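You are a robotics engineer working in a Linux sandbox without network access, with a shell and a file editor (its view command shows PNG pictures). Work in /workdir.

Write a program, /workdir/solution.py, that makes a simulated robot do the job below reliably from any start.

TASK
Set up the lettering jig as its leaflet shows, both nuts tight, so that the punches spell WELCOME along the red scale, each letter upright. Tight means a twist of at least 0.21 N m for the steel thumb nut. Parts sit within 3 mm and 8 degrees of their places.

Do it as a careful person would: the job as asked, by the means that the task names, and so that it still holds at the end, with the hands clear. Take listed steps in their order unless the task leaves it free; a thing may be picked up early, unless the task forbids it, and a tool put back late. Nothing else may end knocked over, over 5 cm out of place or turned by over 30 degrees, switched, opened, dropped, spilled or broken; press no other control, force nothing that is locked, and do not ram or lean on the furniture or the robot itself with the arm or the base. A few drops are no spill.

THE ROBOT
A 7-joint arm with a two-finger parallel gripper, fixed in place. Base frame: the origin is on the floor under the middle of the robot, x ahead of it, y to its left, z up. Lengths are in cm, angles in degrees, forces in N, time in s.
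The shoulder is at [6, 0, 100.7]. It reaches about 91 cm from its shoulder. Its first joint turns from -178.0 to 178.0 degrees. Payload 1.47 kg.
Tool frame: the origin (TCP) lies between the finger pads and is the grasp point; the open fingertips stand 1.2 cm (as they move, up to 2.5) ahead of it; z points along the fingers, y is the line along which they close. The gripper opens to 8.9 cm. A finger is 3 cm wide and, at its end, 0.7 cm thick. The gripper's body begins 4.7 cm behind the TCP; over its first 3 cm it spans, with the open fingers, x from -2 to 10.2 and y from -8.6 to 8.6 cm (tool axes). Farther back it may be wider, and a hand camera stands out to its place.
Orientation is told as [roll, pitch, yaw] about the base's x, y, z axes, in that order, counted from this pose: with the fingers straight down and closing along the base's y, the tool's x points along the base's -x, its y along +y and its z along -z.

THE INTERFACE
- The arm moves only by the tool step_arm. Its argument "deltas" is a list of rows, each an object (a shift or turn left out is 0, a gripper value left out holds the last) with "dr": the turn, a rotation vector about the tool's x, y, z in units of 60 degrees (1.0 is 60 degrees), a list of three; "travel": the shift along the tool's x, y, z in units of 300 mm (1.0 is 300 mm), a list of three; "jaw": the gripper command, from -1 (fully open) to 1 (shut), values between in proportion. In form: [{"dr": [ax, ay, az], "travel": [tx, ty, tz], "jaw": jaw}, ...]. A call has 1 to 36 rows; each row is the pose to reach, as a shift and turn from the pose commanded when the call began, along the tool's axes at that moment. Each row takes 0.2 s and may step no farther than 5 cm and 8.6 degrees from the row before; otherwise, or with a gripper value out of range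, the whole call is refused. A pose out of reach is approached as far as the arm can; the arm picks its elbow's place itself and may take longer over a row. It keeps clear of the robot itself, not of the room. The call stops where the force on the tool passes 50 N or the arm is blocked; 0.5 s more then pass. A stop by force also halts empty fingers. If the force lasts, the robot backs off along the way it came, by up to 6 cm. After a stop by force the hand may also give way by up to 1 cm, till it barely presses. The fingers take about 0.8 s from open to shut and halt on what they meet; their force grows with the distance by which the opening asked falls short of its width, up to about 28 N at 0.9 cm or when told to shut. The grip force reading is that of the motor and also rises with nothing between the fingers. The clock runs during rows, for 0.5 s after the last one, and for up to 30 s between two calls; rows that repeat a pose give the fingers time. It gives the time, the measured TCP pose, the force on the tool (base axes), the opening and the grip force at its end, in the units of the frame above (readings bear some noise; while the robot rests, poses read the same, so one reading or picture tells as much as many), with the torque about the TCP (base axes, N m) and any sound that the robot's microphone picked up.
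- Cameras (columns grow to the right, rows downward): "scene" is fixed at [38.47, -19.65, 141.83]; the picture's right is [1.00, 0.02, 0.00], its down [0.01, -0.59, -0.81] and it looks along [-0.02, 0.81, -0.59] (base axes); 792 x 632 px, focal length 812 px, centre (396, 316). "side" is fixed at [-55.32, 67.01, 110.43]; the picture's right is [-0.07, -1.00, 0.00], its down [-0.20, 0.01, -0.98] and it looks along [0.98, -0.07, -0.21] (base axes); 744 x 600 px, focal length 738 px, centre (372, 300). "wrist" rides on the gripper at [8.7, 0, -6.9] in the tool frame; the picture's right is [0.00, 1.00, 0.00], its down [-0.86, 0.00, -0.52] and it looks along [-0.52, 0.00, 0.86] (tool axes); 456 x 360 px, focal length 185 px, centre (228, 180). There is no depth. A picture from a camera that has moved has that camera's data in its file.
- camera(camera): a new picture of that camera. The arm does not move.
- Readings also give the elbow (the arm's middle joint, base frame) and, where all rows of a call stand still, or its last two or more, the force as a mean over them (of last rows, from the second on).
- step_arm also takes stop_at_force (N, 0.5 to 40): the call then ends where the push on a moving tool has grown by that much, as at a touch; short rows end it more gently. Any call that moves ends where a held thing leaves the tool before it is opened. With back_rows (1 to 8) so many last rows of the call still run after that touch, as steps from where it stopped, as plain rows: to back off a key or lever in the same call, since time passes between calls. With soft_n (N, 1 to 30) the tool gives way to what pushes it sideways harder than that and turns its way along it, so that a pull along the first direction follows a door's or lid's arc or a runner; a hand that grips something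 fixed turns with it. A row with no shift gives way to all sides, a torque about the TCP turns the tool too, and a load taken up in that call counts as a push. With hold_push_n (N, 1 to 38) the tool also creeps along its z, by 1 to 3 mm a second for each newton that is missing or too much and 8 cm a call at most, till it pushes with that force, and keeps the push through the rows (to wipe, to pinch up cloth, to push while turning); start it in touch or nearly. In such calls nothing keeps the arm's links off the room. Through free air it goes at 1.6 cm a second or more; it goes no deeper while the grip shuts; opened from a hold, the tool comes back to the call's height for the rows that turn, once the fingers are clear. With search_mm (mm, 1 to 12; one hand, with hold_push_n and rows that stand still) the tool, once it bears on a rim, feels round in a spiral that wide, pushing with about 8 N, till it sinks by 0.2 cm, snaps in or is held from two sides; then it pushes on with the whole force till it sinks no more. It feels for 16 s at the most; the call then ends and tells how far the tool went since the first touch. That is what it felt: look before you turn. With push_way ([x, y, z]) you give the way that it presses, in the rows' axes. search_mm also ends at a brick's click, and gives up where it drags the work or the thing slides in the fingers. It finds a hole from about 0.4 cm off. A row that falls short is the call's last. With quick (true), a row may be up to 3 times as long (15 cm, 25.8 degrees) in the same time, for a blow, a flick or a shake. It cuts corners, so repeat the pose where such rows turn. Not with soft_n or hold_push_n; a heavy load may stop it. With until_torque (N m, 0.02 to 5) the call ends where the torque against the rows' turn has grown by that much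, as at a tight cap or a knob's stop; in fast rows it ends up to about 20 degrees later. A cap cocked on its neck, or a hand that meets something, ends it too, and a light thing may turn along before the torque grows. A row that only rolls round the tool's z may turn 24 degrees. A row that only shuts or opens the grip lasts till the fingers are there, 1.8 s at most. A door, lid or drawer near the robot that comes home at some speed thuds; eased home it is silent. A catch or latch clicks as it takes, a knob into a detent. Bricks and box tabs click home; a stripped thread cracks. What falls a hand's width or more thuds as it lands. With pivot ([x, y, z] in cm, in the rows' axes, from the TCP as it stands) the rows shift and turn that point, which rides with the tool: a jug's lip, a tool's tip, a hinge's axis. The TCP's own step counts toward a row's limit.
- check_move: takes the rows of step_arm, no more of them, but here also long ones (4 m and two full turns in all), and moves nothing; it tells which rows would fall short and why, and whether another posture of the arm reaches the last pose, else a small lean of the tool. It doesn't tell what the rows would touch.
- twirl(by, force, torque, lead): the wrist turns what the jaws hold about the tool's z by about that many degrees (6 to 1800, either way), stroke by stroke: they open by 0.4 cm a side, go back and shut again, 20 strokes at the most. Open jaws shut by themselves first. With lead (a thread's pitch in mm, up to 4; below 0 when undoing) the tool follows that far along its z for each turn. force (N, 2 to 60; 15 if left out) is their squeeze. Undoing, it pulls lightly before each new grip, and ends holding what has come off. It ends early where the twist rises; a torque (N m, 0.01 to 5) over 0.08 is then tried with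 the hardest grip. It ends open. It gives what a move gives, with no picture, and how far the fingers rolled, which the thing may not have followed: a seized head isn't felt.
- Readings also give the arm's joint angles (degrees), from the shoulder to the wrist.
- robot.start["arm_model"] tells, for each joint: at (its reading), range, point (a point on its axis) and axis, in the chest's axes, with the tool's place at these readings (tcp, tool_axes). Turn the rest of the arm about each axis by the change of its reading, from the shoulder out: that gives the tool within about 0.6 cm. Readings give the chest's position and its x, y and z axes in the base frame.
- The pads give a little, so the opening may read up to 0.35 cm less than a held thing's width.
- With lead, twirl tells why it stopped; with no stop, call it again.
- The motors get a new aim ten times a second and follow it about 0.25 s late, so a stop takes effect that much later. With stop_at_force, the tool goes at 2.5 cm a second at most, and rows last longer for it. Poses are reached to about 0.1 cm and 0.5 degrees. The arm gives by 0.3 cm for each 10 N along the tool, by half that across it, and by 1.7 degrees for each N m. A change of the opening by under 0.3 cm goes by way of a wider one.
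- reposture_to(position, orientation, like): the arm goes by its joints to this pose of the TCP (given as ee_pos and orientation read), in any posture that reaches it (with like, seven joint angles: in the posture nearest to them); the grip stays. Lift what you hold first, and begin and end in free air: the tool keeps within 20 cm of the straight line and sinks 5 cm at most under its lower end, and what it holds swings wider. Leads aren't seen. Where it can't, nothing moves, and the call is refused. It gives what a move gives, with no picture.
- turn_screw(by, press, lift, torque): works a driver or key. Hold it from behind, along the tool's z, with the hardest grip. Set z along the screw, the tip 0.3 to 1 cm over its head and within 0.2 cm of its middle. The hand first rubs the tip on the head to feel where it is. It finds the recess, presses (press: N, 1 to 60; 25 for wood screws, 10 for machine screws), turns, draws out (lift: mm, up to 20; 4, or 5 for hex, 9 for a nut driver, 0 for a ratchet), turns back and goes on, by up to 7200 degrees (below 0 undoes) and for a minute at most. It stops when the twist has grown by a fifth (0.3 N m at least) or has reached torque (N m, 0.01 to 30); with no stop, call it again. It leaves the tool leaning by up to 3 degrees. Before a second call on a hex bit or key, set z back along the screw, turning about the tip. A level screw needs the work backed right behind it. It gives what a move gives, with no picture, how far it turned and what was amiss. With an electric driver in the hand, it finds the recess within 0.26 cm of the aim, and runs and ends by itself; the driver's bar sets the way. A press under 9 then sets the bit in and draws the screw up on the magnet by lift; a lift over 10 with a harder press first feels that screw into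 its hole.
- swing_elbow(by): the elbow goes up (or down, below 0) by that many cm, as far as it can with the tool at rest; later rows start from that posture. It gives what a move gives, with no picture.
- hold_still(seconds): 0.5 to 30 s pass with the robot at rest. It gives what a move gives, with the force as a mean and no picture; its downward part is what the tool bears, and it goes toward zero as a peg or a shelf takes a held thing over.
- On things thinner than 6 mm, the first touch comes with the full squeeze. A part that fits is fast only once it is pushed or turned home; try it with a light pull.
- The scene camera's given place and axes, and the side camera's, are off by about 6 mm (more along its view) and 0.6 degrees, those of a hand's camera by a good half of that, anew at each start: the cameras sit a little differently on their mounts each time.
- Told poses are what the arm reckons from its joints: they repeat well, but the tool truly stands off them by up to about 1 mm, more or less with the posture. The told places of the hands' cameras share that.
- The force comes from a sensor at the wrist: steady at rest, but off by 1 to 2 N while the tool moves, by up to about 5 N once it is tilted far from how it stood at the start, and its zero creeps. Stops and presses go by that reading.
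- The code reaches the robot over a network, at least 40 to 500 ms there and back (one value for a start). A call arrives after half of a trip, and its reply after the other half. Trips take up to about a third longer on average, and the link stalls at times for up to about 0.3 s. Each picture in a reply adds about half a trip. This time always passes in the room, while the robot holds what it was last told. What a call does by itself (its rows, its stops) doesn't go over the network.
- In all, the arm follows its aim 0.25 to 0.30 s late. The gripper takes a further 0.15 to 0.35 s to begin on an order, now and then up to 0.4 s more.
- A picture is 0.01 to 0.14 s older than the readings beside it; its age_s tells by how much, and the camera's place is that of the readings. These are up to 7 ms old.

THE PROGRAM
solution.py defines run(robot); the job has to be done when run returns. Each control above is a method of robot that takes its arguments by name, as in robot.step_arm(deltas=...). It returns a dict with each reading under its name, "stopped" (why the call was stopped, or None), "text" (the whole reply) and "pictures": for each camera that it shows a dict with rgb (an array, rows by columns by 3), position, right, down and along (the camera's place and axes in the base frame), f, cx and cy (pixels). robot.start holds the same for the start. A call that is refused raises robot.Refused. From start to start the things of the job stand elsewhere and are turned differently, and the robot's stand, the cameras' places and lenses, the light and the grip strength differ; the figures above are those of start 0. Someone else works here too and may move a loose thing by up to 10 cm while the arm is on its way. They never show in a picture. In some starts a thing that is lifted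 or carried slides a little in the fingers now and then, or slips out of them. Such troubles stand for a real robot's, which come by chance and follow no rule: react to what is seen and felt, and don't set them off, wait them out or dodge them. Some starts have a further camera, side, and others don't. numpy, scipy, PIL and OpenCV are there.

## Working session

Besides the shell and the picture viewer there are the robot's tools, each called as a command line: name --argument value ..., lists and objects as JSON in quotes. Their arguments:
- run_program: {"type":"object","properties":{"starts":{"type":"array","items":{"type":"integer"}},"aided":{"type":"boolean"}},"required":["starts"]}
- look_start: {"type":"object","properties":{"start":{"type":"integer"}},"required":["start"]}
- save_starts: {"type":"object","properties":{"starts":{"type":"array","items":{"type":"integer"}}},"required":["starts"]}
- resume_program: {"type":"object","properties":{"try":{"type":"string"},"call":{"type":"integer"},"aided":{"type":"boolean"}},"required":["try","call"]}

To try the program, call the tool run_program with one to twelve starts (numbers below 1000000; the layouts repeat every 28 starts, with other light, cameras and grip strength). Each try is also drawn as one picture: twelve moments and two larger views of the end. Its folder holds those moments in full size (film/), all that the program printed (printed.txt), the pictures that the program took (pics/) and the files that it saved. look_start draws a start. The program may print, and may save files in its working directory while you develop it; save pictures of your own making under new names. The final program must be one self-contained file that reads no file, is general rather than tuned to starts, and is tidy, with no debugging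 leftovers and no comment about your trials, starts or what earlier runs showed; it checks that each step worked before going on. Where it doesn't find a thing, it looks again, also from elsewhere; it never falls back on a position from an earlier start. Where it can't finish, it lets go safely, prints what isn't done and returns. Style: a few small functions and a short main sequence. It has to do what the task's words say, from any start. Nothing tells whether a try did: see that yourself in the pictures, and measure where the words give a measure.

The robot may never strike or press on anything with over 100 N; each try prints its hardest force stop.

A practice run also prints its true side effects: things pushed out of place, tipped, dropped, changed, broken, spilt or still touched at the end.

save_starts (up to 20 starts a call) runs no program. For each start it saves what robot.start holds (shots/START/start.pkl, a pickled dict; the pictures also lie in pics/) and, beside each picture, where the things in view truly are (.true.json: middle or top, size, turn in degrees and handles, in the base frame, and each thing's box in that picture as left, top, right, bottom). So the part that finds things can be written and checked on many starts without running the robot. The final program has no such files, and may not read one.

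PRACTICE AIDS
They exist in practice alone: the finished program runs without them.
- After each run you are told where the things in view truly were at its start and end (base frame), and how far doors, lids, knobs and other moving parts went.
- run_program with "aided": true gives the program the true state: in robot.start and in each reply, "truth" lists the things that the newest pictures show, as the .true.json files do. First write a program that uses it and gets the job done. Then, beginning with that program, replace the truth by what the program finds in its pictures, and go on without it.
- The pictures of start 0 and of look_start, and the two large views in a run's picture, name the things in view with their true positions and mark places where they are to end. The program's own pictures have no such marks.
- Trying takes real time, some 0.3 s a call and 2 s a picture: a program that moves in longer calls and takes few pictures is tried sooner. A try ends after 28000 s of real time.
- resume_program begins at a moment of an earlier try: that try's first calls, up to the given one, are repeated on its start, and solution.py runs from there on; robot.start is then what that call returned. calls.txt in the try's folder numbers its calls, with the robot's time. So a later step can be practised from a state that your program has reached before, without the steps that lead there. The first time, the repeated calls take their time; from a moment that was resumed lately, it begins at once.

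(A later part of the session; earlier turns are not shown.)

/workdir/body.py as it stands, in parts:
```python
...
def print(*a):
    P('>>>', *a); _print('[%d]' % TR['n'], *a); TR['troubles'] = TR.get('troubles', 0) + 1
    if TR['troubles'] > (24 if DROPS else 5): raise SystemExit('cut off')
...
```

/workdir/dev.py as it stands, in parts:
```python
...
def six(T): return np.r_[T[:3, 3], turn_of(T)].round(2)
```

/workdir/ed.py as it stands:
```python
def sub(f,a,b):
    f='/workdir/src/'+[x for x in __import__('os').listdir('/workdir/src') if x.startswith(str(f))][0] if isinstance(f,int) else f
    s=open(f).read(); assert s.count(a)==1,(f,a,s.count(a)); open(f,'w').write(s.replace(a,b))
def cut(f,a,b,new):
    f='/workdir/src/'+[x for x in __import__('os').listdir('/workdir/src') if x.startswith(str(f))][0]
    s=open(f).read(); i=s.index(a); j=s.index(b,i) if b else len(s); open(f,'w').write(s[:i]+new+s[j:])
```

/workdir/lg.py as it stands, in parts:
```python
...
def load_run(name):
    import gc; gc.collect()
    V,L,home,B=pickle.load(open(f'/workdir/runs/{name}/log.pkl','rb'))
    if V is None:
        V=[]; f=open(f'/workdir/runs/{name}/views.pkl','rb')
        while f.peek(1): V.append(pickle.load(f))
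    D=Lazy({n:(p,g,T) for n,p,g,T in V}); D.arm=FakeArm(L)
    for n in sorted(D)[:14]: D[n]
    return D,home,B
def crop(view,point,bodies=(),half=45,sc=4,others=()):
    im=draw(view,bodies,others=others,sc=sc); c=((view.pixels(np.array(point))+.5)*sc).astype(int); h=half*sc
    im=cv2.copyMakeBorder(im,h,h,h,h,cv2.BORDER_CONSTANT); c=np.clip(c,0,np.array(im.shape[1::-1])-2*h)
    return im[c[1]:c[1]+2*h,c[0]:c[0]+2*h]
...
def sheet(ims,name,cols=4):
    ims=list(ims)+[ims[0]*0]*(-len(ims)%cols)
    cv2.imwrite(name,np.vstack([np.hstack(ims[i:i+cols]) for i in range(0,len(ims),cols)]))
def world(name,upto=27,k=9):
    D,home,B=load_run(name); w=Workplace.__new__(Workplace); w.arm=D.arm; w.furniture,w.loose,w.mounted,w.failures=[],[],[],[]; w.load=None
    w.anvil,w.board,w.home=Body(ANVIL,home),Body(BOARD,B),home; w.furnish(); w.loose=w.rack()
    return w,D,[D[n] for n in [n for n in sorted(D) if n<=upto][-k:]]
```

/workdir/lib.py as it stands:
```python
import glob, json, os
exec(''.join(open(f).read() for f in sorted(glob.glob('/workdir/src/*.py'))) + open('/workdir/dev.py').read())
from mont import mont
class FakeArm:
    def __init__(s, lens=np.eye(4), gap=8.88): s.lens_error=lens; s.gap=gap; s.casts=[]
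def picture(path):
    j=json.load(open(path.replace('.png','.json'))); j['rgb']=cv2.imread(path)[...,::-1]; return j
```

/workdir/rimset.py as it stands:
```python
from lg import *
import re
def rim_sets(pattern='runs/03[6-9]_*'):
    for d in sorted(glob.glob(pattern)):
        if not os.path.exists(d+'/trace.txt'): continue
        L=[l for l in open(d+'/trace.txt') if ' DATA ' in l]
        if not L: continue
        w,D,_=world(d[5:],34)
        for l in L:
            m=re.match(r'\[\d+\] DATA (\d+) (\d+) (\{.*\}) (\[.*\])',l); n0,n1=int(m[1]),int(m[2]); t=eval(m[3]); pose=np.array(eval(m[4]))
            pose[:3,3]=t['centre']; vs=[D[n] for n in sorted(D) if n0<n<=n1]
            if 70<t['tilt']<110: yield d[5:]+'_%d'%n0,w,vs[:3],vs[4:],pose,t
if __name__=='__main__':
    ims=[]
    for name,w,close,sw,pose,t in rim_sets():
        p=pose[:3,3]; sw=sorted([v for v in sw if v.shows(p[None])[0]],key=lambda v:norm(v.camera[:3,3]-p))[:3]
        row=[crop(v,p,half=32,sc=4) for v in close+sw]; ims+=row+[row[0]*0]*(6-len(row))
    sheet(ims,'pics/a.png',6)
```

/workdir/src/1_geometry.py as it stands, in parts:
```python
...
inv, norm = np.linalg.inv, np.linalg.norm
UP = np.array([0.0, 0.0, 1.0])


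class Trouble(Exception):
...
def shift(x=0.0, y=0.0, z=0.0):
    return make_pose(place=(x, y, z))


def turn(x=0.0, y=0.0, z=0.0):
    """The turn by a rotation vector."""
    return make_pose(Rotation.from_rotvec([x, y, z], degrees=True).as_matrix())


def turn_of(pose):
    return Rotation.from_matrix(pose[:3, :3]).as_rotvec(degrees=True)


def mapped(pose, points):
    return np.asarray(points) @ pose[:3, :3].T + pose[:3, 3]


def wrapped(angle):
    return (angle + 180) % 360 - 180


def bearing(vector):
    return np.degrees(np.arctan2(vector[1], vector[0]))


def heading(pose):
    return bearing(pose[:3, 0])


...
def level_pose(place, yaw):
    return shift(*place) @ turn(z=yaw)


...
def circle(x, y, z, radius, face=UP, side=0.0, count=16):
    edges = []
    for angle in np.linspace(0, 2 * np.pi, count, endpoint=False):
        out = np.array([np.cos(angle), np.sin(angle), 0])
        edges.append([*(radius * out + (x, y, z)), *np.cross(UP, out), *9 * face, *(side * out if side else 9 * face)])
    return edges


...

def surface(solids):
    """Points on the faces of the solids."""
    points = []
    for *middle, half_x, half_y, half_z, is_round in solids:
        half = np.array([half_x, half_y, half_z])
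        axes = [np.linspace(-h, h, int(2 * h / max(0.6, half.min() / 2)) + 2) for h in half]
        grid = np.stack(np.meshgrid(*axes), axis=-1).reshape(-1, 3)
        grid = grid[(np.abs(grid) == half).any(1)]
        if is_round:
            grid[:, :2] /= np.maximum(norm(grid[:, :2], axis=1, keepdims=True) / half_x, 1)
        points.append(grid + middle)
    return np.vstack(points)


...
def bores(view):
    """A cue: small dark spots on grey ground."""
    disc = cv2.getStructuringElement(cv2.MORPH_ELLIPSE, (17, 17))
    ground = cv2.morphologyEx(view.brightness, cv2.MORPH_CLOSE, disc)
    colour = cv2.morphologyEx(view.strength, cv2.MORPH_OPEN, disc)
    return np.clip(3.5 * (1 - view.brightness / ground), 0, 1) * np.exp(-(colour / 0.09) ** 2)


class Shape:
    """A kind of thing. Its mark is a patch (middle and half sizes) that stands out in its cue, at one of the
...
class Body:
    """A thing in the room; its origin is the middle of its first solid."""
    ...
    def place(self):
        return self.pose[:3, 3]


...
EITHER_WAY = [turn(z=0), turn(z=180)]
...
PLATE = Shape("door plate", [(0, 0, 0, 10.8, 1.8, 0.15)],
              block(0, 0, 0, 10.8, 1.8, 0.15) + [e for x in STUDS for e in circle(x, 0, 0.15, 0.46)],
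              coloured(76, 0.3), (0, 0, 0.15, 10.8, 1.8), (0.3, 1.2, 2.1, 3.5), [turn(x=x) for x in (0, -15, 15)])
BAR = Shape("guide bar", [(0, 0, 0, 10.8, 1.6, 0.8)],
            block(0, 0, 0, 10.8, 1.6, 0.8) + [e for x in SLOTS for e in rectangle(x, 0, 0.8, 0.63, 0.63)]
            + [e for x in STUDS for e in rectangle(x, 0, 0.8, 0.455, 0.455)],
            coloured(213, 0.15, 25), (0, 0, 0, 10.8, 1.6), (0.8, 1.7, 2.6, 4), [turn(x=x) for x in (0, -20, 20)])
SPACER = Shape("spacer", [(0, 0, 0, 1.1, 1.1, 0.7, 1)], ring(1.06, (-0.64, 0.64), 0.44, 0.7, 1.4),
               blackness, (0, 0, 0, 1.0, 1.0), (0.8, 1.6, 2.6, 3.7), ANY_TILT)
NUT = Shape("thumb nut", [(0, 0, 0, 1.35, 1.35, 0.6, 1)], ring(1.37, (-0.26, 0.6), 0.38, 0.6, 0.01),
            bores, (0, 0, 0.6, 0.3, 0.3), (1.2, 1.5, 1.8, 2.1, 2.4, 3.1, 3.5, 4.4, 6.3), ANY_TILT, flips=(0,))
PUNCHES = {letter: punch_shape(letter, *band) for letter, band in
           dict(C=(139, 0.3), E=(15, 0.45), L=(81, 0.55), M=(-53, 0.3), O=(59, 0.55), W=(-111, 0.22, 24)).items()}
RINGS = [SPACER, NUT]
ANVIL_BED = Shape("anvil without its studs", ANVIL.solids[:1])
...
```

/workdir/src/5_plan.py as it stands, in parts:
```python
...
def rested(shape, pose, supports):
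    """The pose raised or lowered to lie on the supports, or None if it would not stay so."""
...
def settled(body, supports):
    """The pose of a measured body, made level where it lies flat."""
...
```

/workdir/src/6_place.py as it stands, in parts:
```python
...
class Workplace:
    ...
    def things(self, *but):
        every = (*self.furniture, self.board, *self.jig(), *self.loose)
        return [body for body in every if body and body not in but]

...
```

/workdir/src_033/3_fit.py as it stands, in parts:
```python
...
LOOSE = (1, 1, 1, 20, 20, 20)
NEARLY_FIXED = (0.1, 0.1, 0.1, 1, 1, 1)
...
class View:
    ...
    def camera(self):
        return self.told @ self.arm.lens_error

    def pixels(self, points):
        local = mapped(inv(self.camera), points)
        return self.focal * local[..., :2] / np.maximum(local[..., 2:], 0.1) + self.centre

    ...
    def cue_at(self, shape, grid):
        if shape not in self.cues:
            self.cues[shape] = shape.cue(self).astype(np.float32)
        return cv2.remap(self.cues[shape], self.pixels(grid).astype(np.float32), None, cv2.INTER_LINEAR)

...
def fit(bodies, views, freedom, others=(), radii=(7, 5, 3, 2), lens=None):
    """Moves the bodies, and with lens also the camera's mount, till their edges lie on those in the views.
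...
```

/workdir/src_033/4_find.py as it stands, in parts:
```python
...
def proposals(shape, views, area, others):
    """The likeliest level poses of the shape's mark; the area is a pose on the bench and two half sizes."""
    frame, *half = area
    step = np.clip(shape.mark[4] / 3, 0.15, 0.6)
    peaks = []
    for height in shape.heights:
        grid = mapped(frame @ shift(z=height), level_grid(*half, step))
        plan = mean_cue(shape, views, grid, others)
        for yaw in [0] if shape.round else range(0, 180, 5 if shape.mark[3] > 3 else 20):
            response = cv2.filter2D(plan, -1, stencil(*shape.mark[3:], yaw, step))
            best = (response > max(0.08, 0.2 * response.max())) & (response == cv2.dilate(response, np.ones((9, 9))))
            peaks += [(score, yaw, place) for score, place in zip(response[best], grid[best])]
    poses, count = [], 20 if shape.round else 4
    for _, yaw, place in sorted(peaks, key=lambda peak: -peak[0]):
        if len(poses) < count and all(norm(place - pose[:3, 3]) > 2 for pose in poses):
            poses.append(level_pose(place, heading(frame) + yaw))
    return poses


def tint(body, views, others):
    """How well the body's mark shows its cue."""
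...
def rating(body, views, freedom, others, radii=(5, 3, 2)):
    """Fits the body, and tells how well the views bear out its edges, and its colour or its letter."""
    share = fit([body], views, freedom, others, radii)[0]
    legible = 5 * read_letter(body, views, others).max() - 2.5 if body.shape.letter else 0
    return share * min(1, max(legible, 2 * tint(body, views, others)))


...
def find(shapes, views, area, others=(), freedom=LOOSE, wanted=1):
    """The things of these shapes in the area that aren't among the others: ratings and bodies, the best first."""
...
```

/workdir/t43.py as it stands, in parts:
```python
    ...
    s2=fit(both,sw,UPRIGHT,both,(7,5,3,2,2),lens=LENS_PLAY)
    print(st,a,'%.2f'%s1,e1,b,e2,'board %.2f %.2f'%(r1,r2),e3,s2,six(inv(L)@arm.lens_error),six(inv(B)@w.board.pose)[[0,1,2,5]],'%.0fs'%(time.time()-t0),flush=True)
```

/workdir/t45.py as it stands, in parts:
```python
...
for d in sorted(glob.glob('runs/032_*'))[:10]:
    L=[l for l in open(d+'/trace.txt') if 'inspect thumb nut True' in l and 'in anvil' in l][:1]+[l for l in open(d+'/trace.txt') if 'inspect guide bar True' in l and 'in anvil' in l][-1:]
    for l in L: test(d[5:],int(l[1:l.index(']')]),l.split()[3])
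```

View /workdir/pics/a.png

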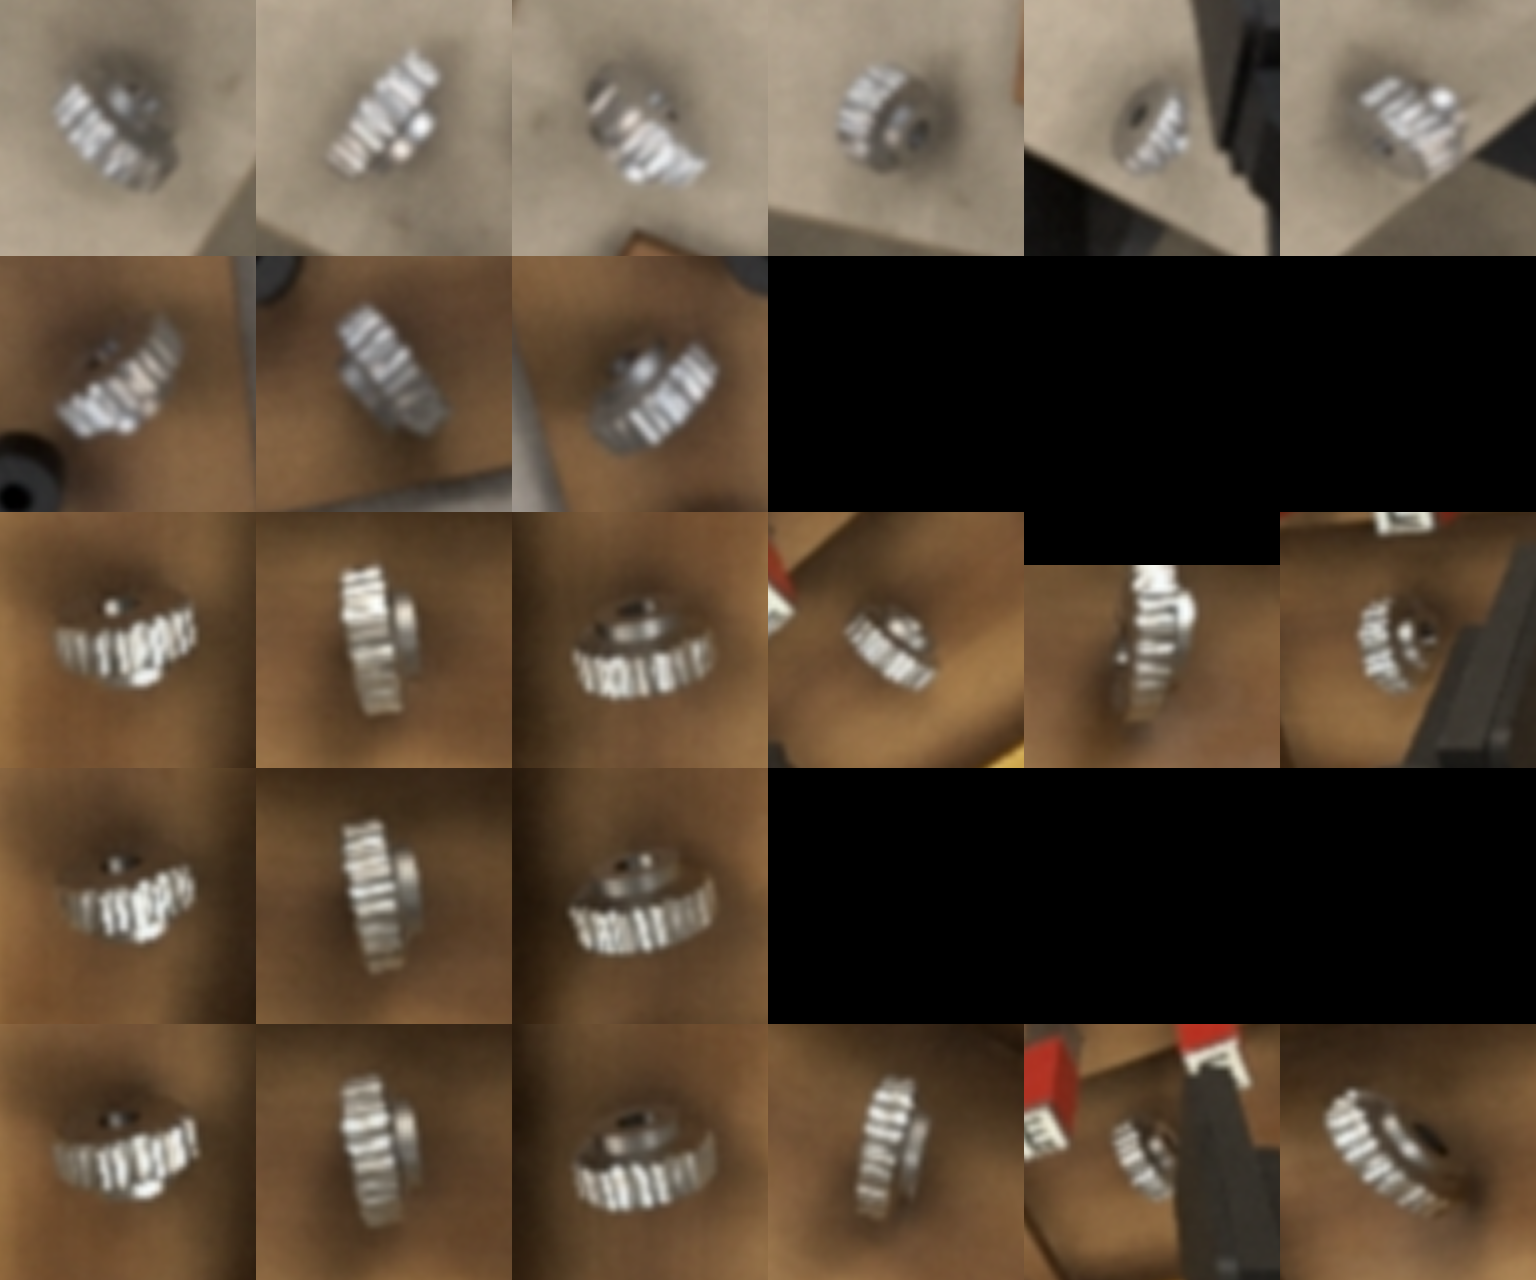

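```bash
cd /workdir && cat > t46.py <<'E'
from lg import *
import re,sys
from multiprocessing import Pool
def one(d):
    out=[]
    if not os.path.exists(d+'/log.pkl'): return out
    L=[l for l in open(d+'/trace.txt') if 'inspect thumb nut' in l]
    if not L: return out
    w,D,_=world(d[5:],34)
    if w.home is None: return out
    for l in L:
        n=int(l[1:l.index(']')]); vs=[D[k] for k in [k for k in sorted(D) if k<=n][-3:]]
        mid=np.mean([v.camera[:3,3] for v in vs],0)
        c=[t for t in vs[-1].truth if 'nut' in t['name']]
        if not c: continue
        t=min(c,key=lambda t:sum(norm(v.pixels(np.array(t['centre']))-(228,130)) for v in vs))
        if 20<t['tilt']<160 or t['centre'][2]>79: continue
        if max(norm(v.camera[:3,3]-t['centre']) for v in vs)>26: continue
        b=Body(NUT,shift(*t['centre'])@shift(0.1,0.1,-0.17)); r=rating(b,vs,LOOSE,w.things())
        rest=rested(NUT,level_pose(b.place,0),[w.board,*w.furniture])
        out.append('%s %d tilt %d z %.2f rating %.2f dz_true %.2f dz_rest %s'%(d[5:],n,t['tilt'],t['centre'][2],r,b.place[2]-t['centre'][2],None if rest is None else '%.2f'%(b.place[2]-rest[2,3])))
    return out
if __name__=='__main__':
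    def safe(d):
        try: return one(d)
        except Exception as e: return [d+' ERR '+repr(e)[:60]]
    with Pool(4) as p:
        for o in p.imap(safe,sorted(glob.glob('runs/03[1-6]_*'))): 
            for l in o: print(l)
E
nproc; free -g | head -2; time python3 t46.py > o46.txt; grep -c . o46.txt; grep "tilt 1[678]\|ERR" o46.txt; grep -v "tilt 1[678]\|ERR" o46.txt | awk '{print $NF, $(NF-2), $(NF-4), $1, $2}' | sort -n | awk 'NR<=12 || NR%10==0'
```

```text
2
               total        used        free      shared  buff/cache   available
Mem:               3           0           3           0           0           3
64
033_start103 360 tilt 180 z 74.60 rating 0.72 dz_true -0.07 dz_rest 0.01
033_start103 397 tilt 180 z 74.60 rating 0.75 dz_true -0.05 dz_rest 0.03
033_start103 434 tilt 161 z 75.10 rating 0.64 dz_true -0.47 dz_rest None
-0.05 -0.02 0.79 032_start73 151
None -0.00 0.80 032_start61 219
None 0.05 0.84 031_start2 160
None 0.07 0.86 033_start97 188
None 0.17 0.79 033_start87 371
None 0.22 0.82 032_start76 164
0.02 0.00 0.78 036_start106 100
0.04 0.02 0.71 036_start106 141
0.05 0.00 0.79 031_start2 136
0.05 0.08 0.74 032_start76 196
0.06 0.03 0.69 033_start106 337
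0.06 0.06 0.91 031_start4 138
0.09 0.07 0.83 036_start91 43
0.13 0.08 0.77 031_start14 131
0.17 0.10 0.81 033_start103 301
0.21 0.22 0.77 031_start1 136
0.38 0.40 0.69 031_start24 173
real	0m14.329s
user	0m21.508s
sys	0m4.614s
```

```bash
cd /workdir && grep -h "FLAT\|inspect" runs/036_*/trace.txt | cut -c1-230; cat > t47.py <<'E'
from lg import *
import re
ims=[]
for name,n in (('033_start103',360),('033_start87',371),('036_start106',100),('036_start106',141),('036_start91',43),('032_start76',196)):
    w,D,vs=world(name,n,3)
    t=min([t for t in vs[-1].truth if 'nut' in t['name']],key=lambda t:sum(norm(v.pixels(np.array(t['centre']))-(228,130)) for v in vs))
    print(name,n,t['tilt'],t['centre'])
    ims+=[crop(v,t['centre'],half=30,sc=4) for v in vs]
sheet(ims,'pics/a.png',6)
E
python3 t47.py
```

```text
[43] inspect thumb nut True [ 10.9 -10.5   0.5] ratings 0.71 0.71 1 err[ 0.13  0.07 -0.04] tilt 34/29  
[100] inspect thumb nut True [-22.8 -13.2   0.1] ratings 0.04 0.78 78 err[ 0.07  0.08 -0.02] tilt 0/0  
[101] FLAT 88 101 {'centre': [21.3, 46.4, 74.6], 'yaw': 94.0, 'tilt': 0, 'foot_top_z': [74.0, 75.3]}
[141] inspect thumb nut True [-23.1  -8.9   0.1] ratings 0.04 0.8 78 err[ 0.13  0.06 -0.02] tilt 0/0  
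[142] FLAT 129 142 {'centre': [24.0, 49.6, 74.6], 'yaw': 2.0, 'tilt': 0, 'foot_top_z': [74.0, 75.3]}
[148] inspect thumb nut True [15.1 -5.7  1. ] ratings 0.71 0.71 1 err[0.21 0.06 0.02] tilt 0/0  
[43] inspect thumb nut True [17.2  2.1  1. ] ratings 0.84 0.84 1 err[ 0.07 -0.01 -0.02] tilt 0/0  
[100] inspect thumb nut True [-27.1 -13.3   0.2] ratings 0.04 0.76 78 err[ 0.02  0.15 -0.03] tilt 0/0  
[101] FLAT 88 101 {'centre': [25.3, 49.9, 74.6], 'yaw': 2.0, 'tilt': 0, 'foot_top_z': [74.0, 75.3]}
[140] inspect thumb nut True [-27.2 -13.4   0.2] ratings 0.06 0.79 78 err[ 0.01  0.1  -0.03] tilt 0/0  
[141] FLAT 128 141 {'centre': [25.2, 49.9, 74.6], 'yaw': 90.0, 'tilt': 0, 'foot_top_z': [74.0, 75.3]}
[147] inspect thumb nut True [  7.4 -13.3   0.2] ratings 0.68 0.68 1 err[ 0.06  0.05 -0.03] tilt 0/0  
[204] inspect thumb nut True [-29.9 -13.3   0.3] ratings 0.06 0.78 78 err[0.01 0.15 0.04] tilt 9/0  
[205] FLAT 192 205 {'centre': [23.3, 51.8, 74.6], 'yaw': -142.0, 'tilt': 0, 'foot_top_z': [74.0, 75.3]}
033_start103 360 180 [16.3, 58.6, 74.6]
033_start87 371 0 [60.8, 15.2, 75.4]
036_start106 100 0 [21.3, 46.4, 74.6]
036_start106 141 0 [24.0, 49.6, 74.6]
036_start91 43 0 [67.5, 29.6, 75.4]
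032_start76 196 0 [50.6, 29.0, 75.4]
```

View /workdir/pics/a.png

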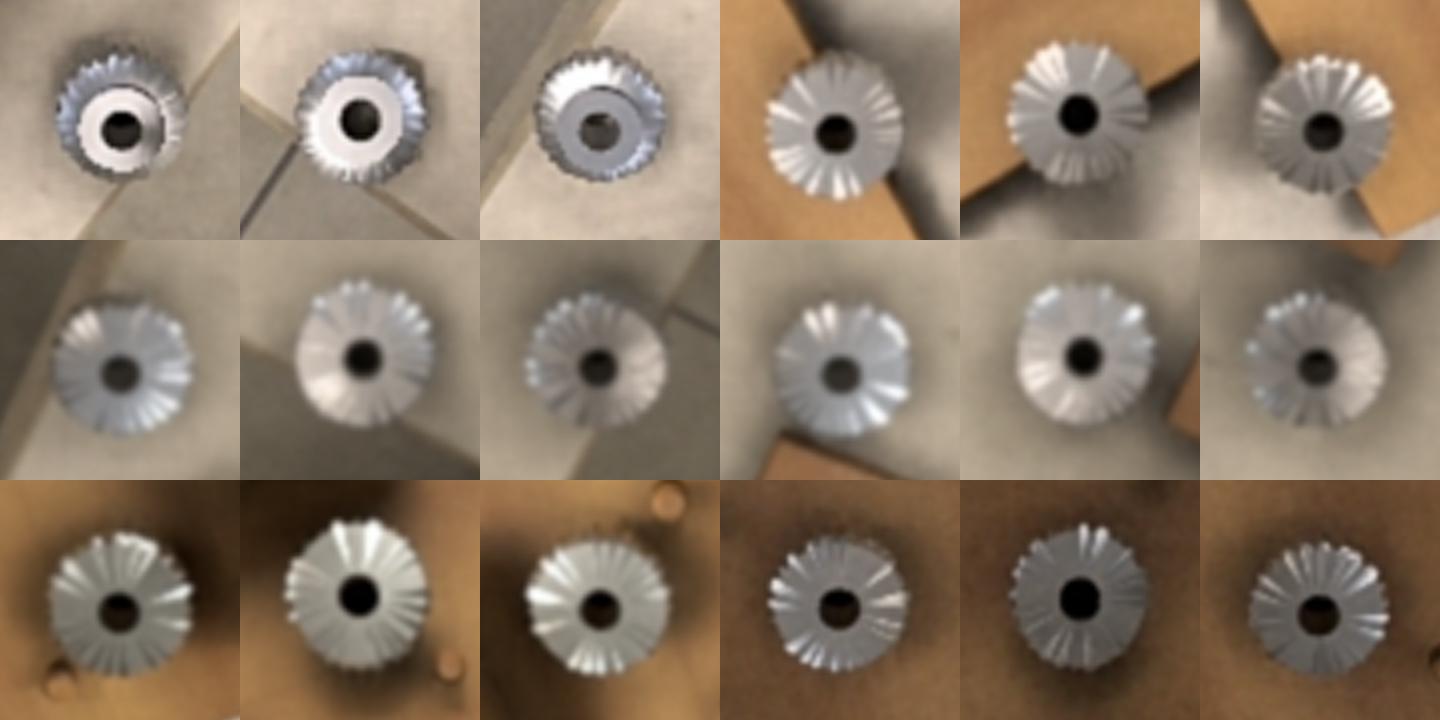

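```bash
cd /workdir && cat > p1.py <<'E'
from ed import *
sub(1,'''def surface(solids):''','''def arch(y, radius):
    """The upper edge of a wheel whose axle lies along y."""
    outs = [np.array([np.sin(angle), 0, np.cos(angle)]) for angle in np.radians(range(-70, 71, 10))]
    return [[*(radius * out + (0, y, 0)), *np.cross(out, (0, 1, 0)), *9 * out, *9 * out] for out in outs]


def surface(solids):''')
sub(1,'''    disc = cv2.getStructuringElement(cv2.MORPH_ELLIPSE, (17, 17))
    ground = cv2.morphologyEx(view.brightness, cv2.MORPH_CLOSE, disc)
    colour = cv2.morphologyEx(view.strength, cv2.MORPH_OPEN, disc)
    return np.clip(3.5 * (1 - view.brightness / ground), 0, 1) * np.exp(-(colour / 0.09) ** 2)
''','''    ground = cv2.morphologyEx(view.brightness, cv2.MORPH_CLOSE, SPOT)
    colour = cv2.morphologyEx(view.strength, cv2.MORPH_OPEN, SPOT)
    return np.clip(3.5 * (1 - view.brightness / ground), 0, 1) * np.exp(-(colour / 0.09) ** 2)


def glints(view):
    """A cue: small bright spots without colour."""
    ground = cv2.morphologyEx(view.brightness, cv2.MORPH_OPEN, SPOT)
    return np.clip(5 * (1 - ground / view.brightness), 0, 1) * np.exp(-(view.strength / 0.15) ** 2)
''')
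sub(1,'''UP = np.array([0.0, 0.0, 1.0])
''','''UP = np.array([0.0, 0.0, 1.0])
SPOT = cv2.getStructuringElement(cv2.MORPH_ELLIPSE, (17, 17))
''')
sub(1,'''PUNCHES = {letter''','''NUT_BOSS = Shape("boss of an upturned nut", [(0, 0, 0, 0.9, 0.9, 0.6)], circle(0, 0, 0.6, 0.89, count=28))
STANDING_NUT = Shape("nut on its rim", [(0, 0, 0, 1.35, 0.6, 1.35)], arch(0.6, 1.37) + arch(-0.26, 1.37) + arch(-0.6, 0.89),
                     glints, (0, 0.17, 1.25, 1.0, 0.43), (2.6, 3.4, 4.4), EITHER_WAY)
PUNCHES = {letter''')
sub(1,'RINGS = [SPACER, NUT]','RINGS = [SPACER, NUT, STANDING_NUT]')
sub(4,"20 if shape.round else 4","20 if shape in RINGS else 4")
E
python3 p1.py; cat > t48.py <<'E'
from rimset import *
import time
ims=[]
for name,w,close,sw,pose,t in rim_sets():
    p=pose[:3,3]
    for label,vs,area in (('close',close,w.area(p,12,12)),('sweep',sw,w.area(mapped(w.board.pose,(-10,1,0)),45,18))):
        if not vs: continue
        t0=time.time(); pr=proposals(STANDING_NUT,vs,area,w.things())
        k=[i for i,m in enumerate(pr) if norm((m[:3,3]-p)[:2])<1.2]
        f=find([STANDING_NUT],vs,area,w.things(),wanted=3)
        print(name,label,'prop',k,len(pr),[('%.2f'%s,(b.place-p).round(1).tolist() if norm(b.place-p)<2 else 'X',round(wrapped(bearing(b.pose[:3,1])-bearing(pose[:3,2])))) for s,b in f],'%.0fs'%(time.time()-t0))
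        if label=='close' and f:
            b=f[0][1]; o=Body(STANDING_NUT,b.pose@shift(y=.34)@turn(z=180))
            print('   tint %.2f'%tint(b,vs,()),'share %.2f'%fit([b],vs,LOOSE,(),(3,2))[0],'other way %.2f'%fit([o],vs,LOOSE,(),(3,2))[0],six(b.pose@turn(z=-heading(b.pose))))
            ims+=[crop(v,p,[b],half=30,sc=4) for v in vs]
sheet(ims,'pics/a.png',6)
E
python3 t48.py
```

```text
036_start106_53 close prop [0, 14] 20 [('0.39', [0.0, -0.0, -0.1], -178)] 1s
   tint 0.71 share 0.42 other way 0.38 [22.33 48.75 75.17 -5.13 -2.05  0.06]
036_start106_53 sweep prop [7] 20 [('0.48', 'X', 105), ('0.46', [-0.0, 0.5, -0.2], 8), ('0.32', 'X', -76), ('0.31', 'X', -164)] 2s
036_start106_111 close prop [0] 20 [('0.58', [0.4, 0.0, -0.2], -2)] 1s
   tint 0.81 share 0.56 other way 0.57 [49.14 27.81 75.88 27.14 -0.22  2.35]
036_start91_53 close prop [0] 20 [('0.66', [-0.3, 0.1, -0.2], -2), ('0.37', 'X', -108)] 1s
   tint 0.93 share 0.68 other way 0.62 [48.73 46.86 75.93  2.59 -8.57 -0.34]
036_start91_53 sweep prop [1] 20 [('0.34', 'X', -93)] 3s
036_start91_111 close prop [0] 20 [('0.63', [-0.0, -0.0, -0.1], 180), ('0.55', 'X', -106), ('0.38', 'X', 70), ('0.35', 'X', 83)] 1s
   tint 0.95 share 0.64 other way 0.62 [48.19 48.05 75.99  1.64 -5.56 -0.15]
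036_start91_157 close prop [0] 20 [('0.66', [-0.2, 0.1, -0.1], -1), ('0.42', 'X', 72), ('0.41', 'X', 80), ('0.35', 'X', 58)] 1s
   tint 0.95 share 0.67 other way 0.63 [ 48.83  46.95  75.99   7.45 -10.19  -0.48]
036_start91_157 sweep prop [2] 20 [('0.67', [-0.2, 0.3, -0.1], -3), ('0.52', 'X', 90), ('0.37', 'X', 78), ('0.34', 'X', 59), ('0.32', 'X', 85)] 2s
```

View /workdir/pics/a.png

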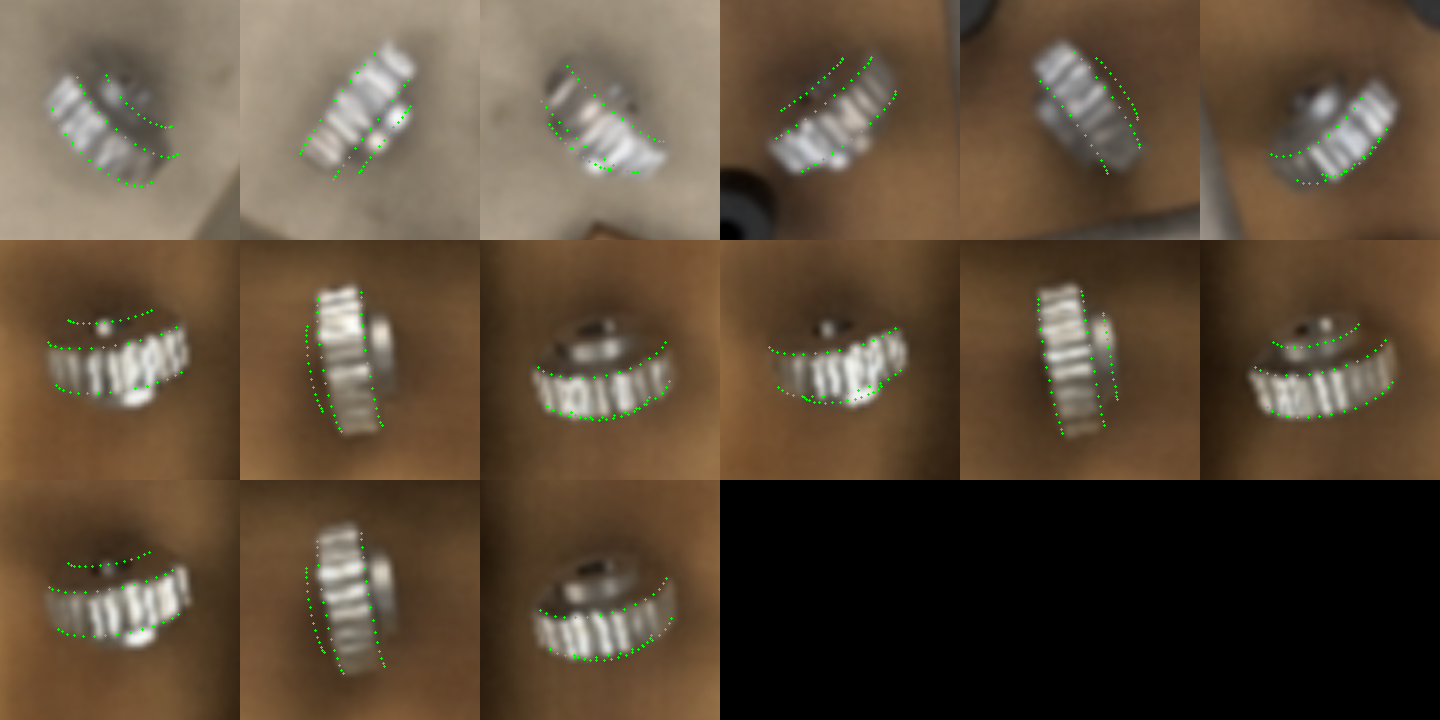

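```bash
cd /workdir && cat > p1.py <<'E'
from ed import *
sub(1,'''[(0, 0, 0, 1.35, 0.6, 1.35)], arch(0.6, 1.37) + arch(-0.26, 1.37) + arch(-0.6, 0.89),
                     glints, (0, 0.17, 1.25, 1.0, 0.43), (2.6, 3.4, 4.4), EITHER_WAY)''','''[(0, 0, 0, 1.35, 0.43, 1.35)], arch(0.43, 1.37) + arch(-0.43, 1.37),
                     glints, (0, 0, 1.25, 1.0, 0.43), (2.6, 3.4, 4.4), [turn(z=0)])''')
E
python3 p1.py; cat > t48.py <<'E'
from rimset import *
import time
ims=[]
def side(b,vs):
    out=[]
    for s in (-1,1):
        pts=mapped(b.pose,[(0.89*np.sin(a),s*y,0.89*np.cos(a)) for a in np.radians(range(-50,51,10)) for y in (0.55,0.65,0.72)])
        tot=[]
        for v in vs:
            eye=mapped(inv(b.pose),v.camera[:3,3])
            tot.append(v.cue_at(STANDING_NUT,pts[None])[0].mean() if s*eye[1]>-0.15*norm(eye) else np.nan)
        out.append(np.round(tot,2))
    return out
for name,w,close,sw,pose,t in rim_sets():
    p=pose[:3,3]
    for label,vs,area in (('close',close,w.area(p,12,12)),('sweep',sw,w.area(mapped(w.board.pose,(-10,1,0)),45,18))):
        if not vs: continue
        t0=time.time()
        if label=='sweep':
            for sh in (PLATE,BAR): w.loose+=[b for s,b in find([sh],vs,area,w.things())[:1]]
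        f=find(RINGS,vs,area,w.things(),wanted=4 if label=='sweep' else 1)
        print(name,label,[('%.2f'%s,b.shape.name[-3:],(b.place-p).round(1).tolist() if norm(b.place-p)<2 else mapped(inv(w.board.pose),b.place).round().tolist(),round(wrapped(bearing(b.pose[:3,1])-bearing(pose[:3,2])))) for s,b in f],'%.0fs'%(time.time()-t0))
        f=[x for x in f if norm(x[1].place-p)<2]
        if label=='close' and f:
            b=f[0][1]
            print('   tint %.2f'%tint(b,vs,()),turn_of(turn(z=-heading(b.pose))@b.pose),side(b,vs))
            ims+=[crop(v,p,[b],half=30,sc=4) for v in vs]
sheet(ims,'pics/a.png',6)
E
python3 t48.py
```

```text
036_start106_53 close [('0.58', 'rim', [-0.0, 0.3, -0.1], 178), ('0.48', 'cer', [-34.0, -1.0, 2.0], -96), ('0.39', 'cer', [-26.0, -1.0, 2.0], -40), ('0.33', 'cer', [-15.0, -10.0, 2.0], -76)] 12s
   tint 0.70 [ 0.61 -3.58  0.02] [array([0.32, 0.63,  nan]), array([ nan, 0.03, 0.1 ])]
036_start106_53 sweep [('0.87', 'cer', [18.0, 0.0, 1.0], 5), ('0.84', 'cer', [8.0, -4.0, 1.0], 8), ('0.75', 'nut', [15.0, -6.0, 1.0], -88), ('0.49', 'cer', [-12.0, -14.0, 9.0], 162), ('0.47', 'rim', [-0.3, 0.7, -0.1], 177), ('0.41', 'nut', [17.0, 2.0, 3.0], 82), ('0.36', 'nut', [-10.0, 6.0, 5.0], 178), ('0.30', 'nut', [-5.0, 5.0, 6.0], -72)] 17s
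036_start106_111 close [('0.75', 'cer', [8.0, -4.0, 1.0], 146)] 1s
036_start91_53 close [('0.89', 'rim', [-0.2, 0.1, -0.1], 179)] 1s
   tint 0.94 [-1.25 -2.39 -0.03] [array([ nan, 0.55, 0.74]), array([0.2 , 0.03,  nan])]
036_start91_53 sweep [('0.95', 'cer', [7.0, -5.0, 1.0], 38), ('0.93', 'cer', [11.0, -3.0, 1.0], 89), ('0.81', 'nut', [7.0, -13.0, 0.0], -93), ('0.48', 'cer', [-23.0, 2.0, 1.0], -15), ('0.36', 'nut', [6.0, 19.0, 0.0], -135), ('0.33', 'nut', [0.2, -0.2, -0.5], -97), ('0.30', 'nut', [10.0, 14.0, 1.0], -40)] 18s
036_start91_111 close [('0.65', 'cer', [-23.0, 1.0, 1.0], -8)] 1s
036_start91_157 close [('0.92', 'rim', [-0.2, 0.1, -0.1], 179)] 1s
   tint 0.95 [-2.95 -1.79 -0.05] [array([ nan, 0.7 , 0.81]), array([0.14, 0.07,  nan])]
036_start91_157 sweep [('0.86', 'cer', [11.0, -3.0, 1.0], 33), ('0.86', 'cer', [7.0, -5.0, 1.0], -89), ('0.82', 'rim', [-0.2, 0.2, -0.1], 179), ('0.77', 'nut', [-27.0, -13.0, 0.0], 80), ('0.33', 'rim', [15.0, 14.0, 2.0], 80)] 7s
```

```bash
cd /workdir && cat > p1.py <<'E'
from ed import *
sub(1,'''NUT_BOSS = Shape("boss of an upturned nut", [(0, 0, 0, 0.9, 0.9, 0.6)], circle(0, 0, 0.6, 0.89, count=28))
''','''BOSS = Shape("boss under a thumb nut", [(0, 0, -0.43, 0.9, 0.9, 0.17)], circle(0, 0, -0.6, 0.89, -UP, count=28),
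             glints, (0, -0.8, -0.48, 0.9, 0.1))
''')
E
python3 p1.py; cat > t49.py <<'E'
from lg import *
import re,sys
ims=[]
for d in sorted(glob.glob('runs/03[1-6]_*')):
    if not os.path.exists(d+'/log.pkl'): continue
    L=[l for l in open(d+'/trace.txt') if 'inspect thumb nut' in l]
    if not L: continue
    w,D,_=world(d[5:],34)
    if w.home is None: continue
    for l in L:
        n=int(l[1:l.index(']')]); vs=[D[k] for k in [k for k in sorted(D) if k<=n][-3:]]
        c=[t for t in vs[-1].truth if 'nut' in t['name']]
        if not c: continue
        t=min(c,key=lambda t:sum(norm(v.pixels(np.array(t['centre']))-(228,130)) for v in vs))
        if 40<t['tilt']<140: continue
        if max(norm(v.camera[:3,3]-t['centre']) for v in vs)>26: continue
        b=Body(NUT,shift(*t['centre'])@shift(0.1,0.1,-0.1)); r=rating(b,vs,LOOSE,()); 
        p=settled(b,w.things())@turn(x=180)
        if t['centre'][2]>79.5 and t['tilt']>90: p=shift(*t['centre'])@turn(x=180)
        res=[]
        for fr,rad in ((NEARLY_FIXED,(3,2)),((0.2,0.2,0.1,1,1,1),(4,3,2))):
            bb=Body(BOSS,p); res.append(fit([bb],vs,fr,(),rad)[0])
        print('%.2f %.2f'%tuple(res),d[5:],n,t['tilt'],t['centre'][2],'%.2f'%r)
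        if t['tilt']>90: ims+=[crop(v,t['centre'],[bb],half=30,sc=4) for v in vs]
sheet(ims,'pics/a.png',6)
E
python3 t49.py | sort -n | awk 'NR%15==0 || NR>85' | tail -32
```

```text
0.10 0.53 033_start103 301 0 74.6 0.81
0.11 0.06 032_start76 164 0 75.4 0.81
0.11 0.08 033_start103 354 0 80.5 0.71
0.11 0.09 032_start61 213 0 80.5 0.85
0.11 0.10 032_start68 162 0 75.4 0.84
0.11 0.10 033_start102 521 0 75.4 0.71
0.11 0.14 031_start1 184 0 80.5 0.76
0.11 0.14 031_start4 154 0 80.5 0.86
0.11 0.14 033_start106 337 0 75.4 0.68
0.11 0.15 033_start84 369 0 80.5 0.84
0.11 0.54 031_start15 165 0 74.6 0.90
0.12 0.10 032_start73 151 0 75.4 0.78
0.12 0.12 031_start1 168 0 75.4 0.79
0.12 0.12 031_start8 165 0 80.5 0.81
0.13 0.11 031_start8 125 0 74.6 0.70
0.13 0.12 032_start79 143 0 80.5 0.81
0.13 0.13 033_start106 359 31 75.0 0.34
0.13 0.36 033_start103 264 0 74.6 0.82
0.13 0.48 032_start73 127 6 74.7 0.85
0.14 0.37 032_start79 125 22 74.9 0.74
0.15 0.13 032_start65 160 0 80.5 0.76
0.15 0.13 033_start84 347 0 80.5 0.74
0.16 0.20 031_start4 138 0 75.4 0.87
0.16 0.31 031_start14 153 0 74.6 0.79
0.18 0.55 031_start8 149 34 75.0 0.92
0.25 0.31 032_start72 149 40 75.1 0.14
0.53 0.59 033_start103 434 161 75.1 0.66
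0.65 0.65 033_start87 395 180 79.7 0.79
0.73 0.79 033_start87 334 158 75.1 0.52
0.76 0.77 033_start87 413 180 79.7 0.34
0.80 0.80 033_start103 397 180 74.6 0.73
0.84 0.83 033_start103 360 180 74.6 0.74
```

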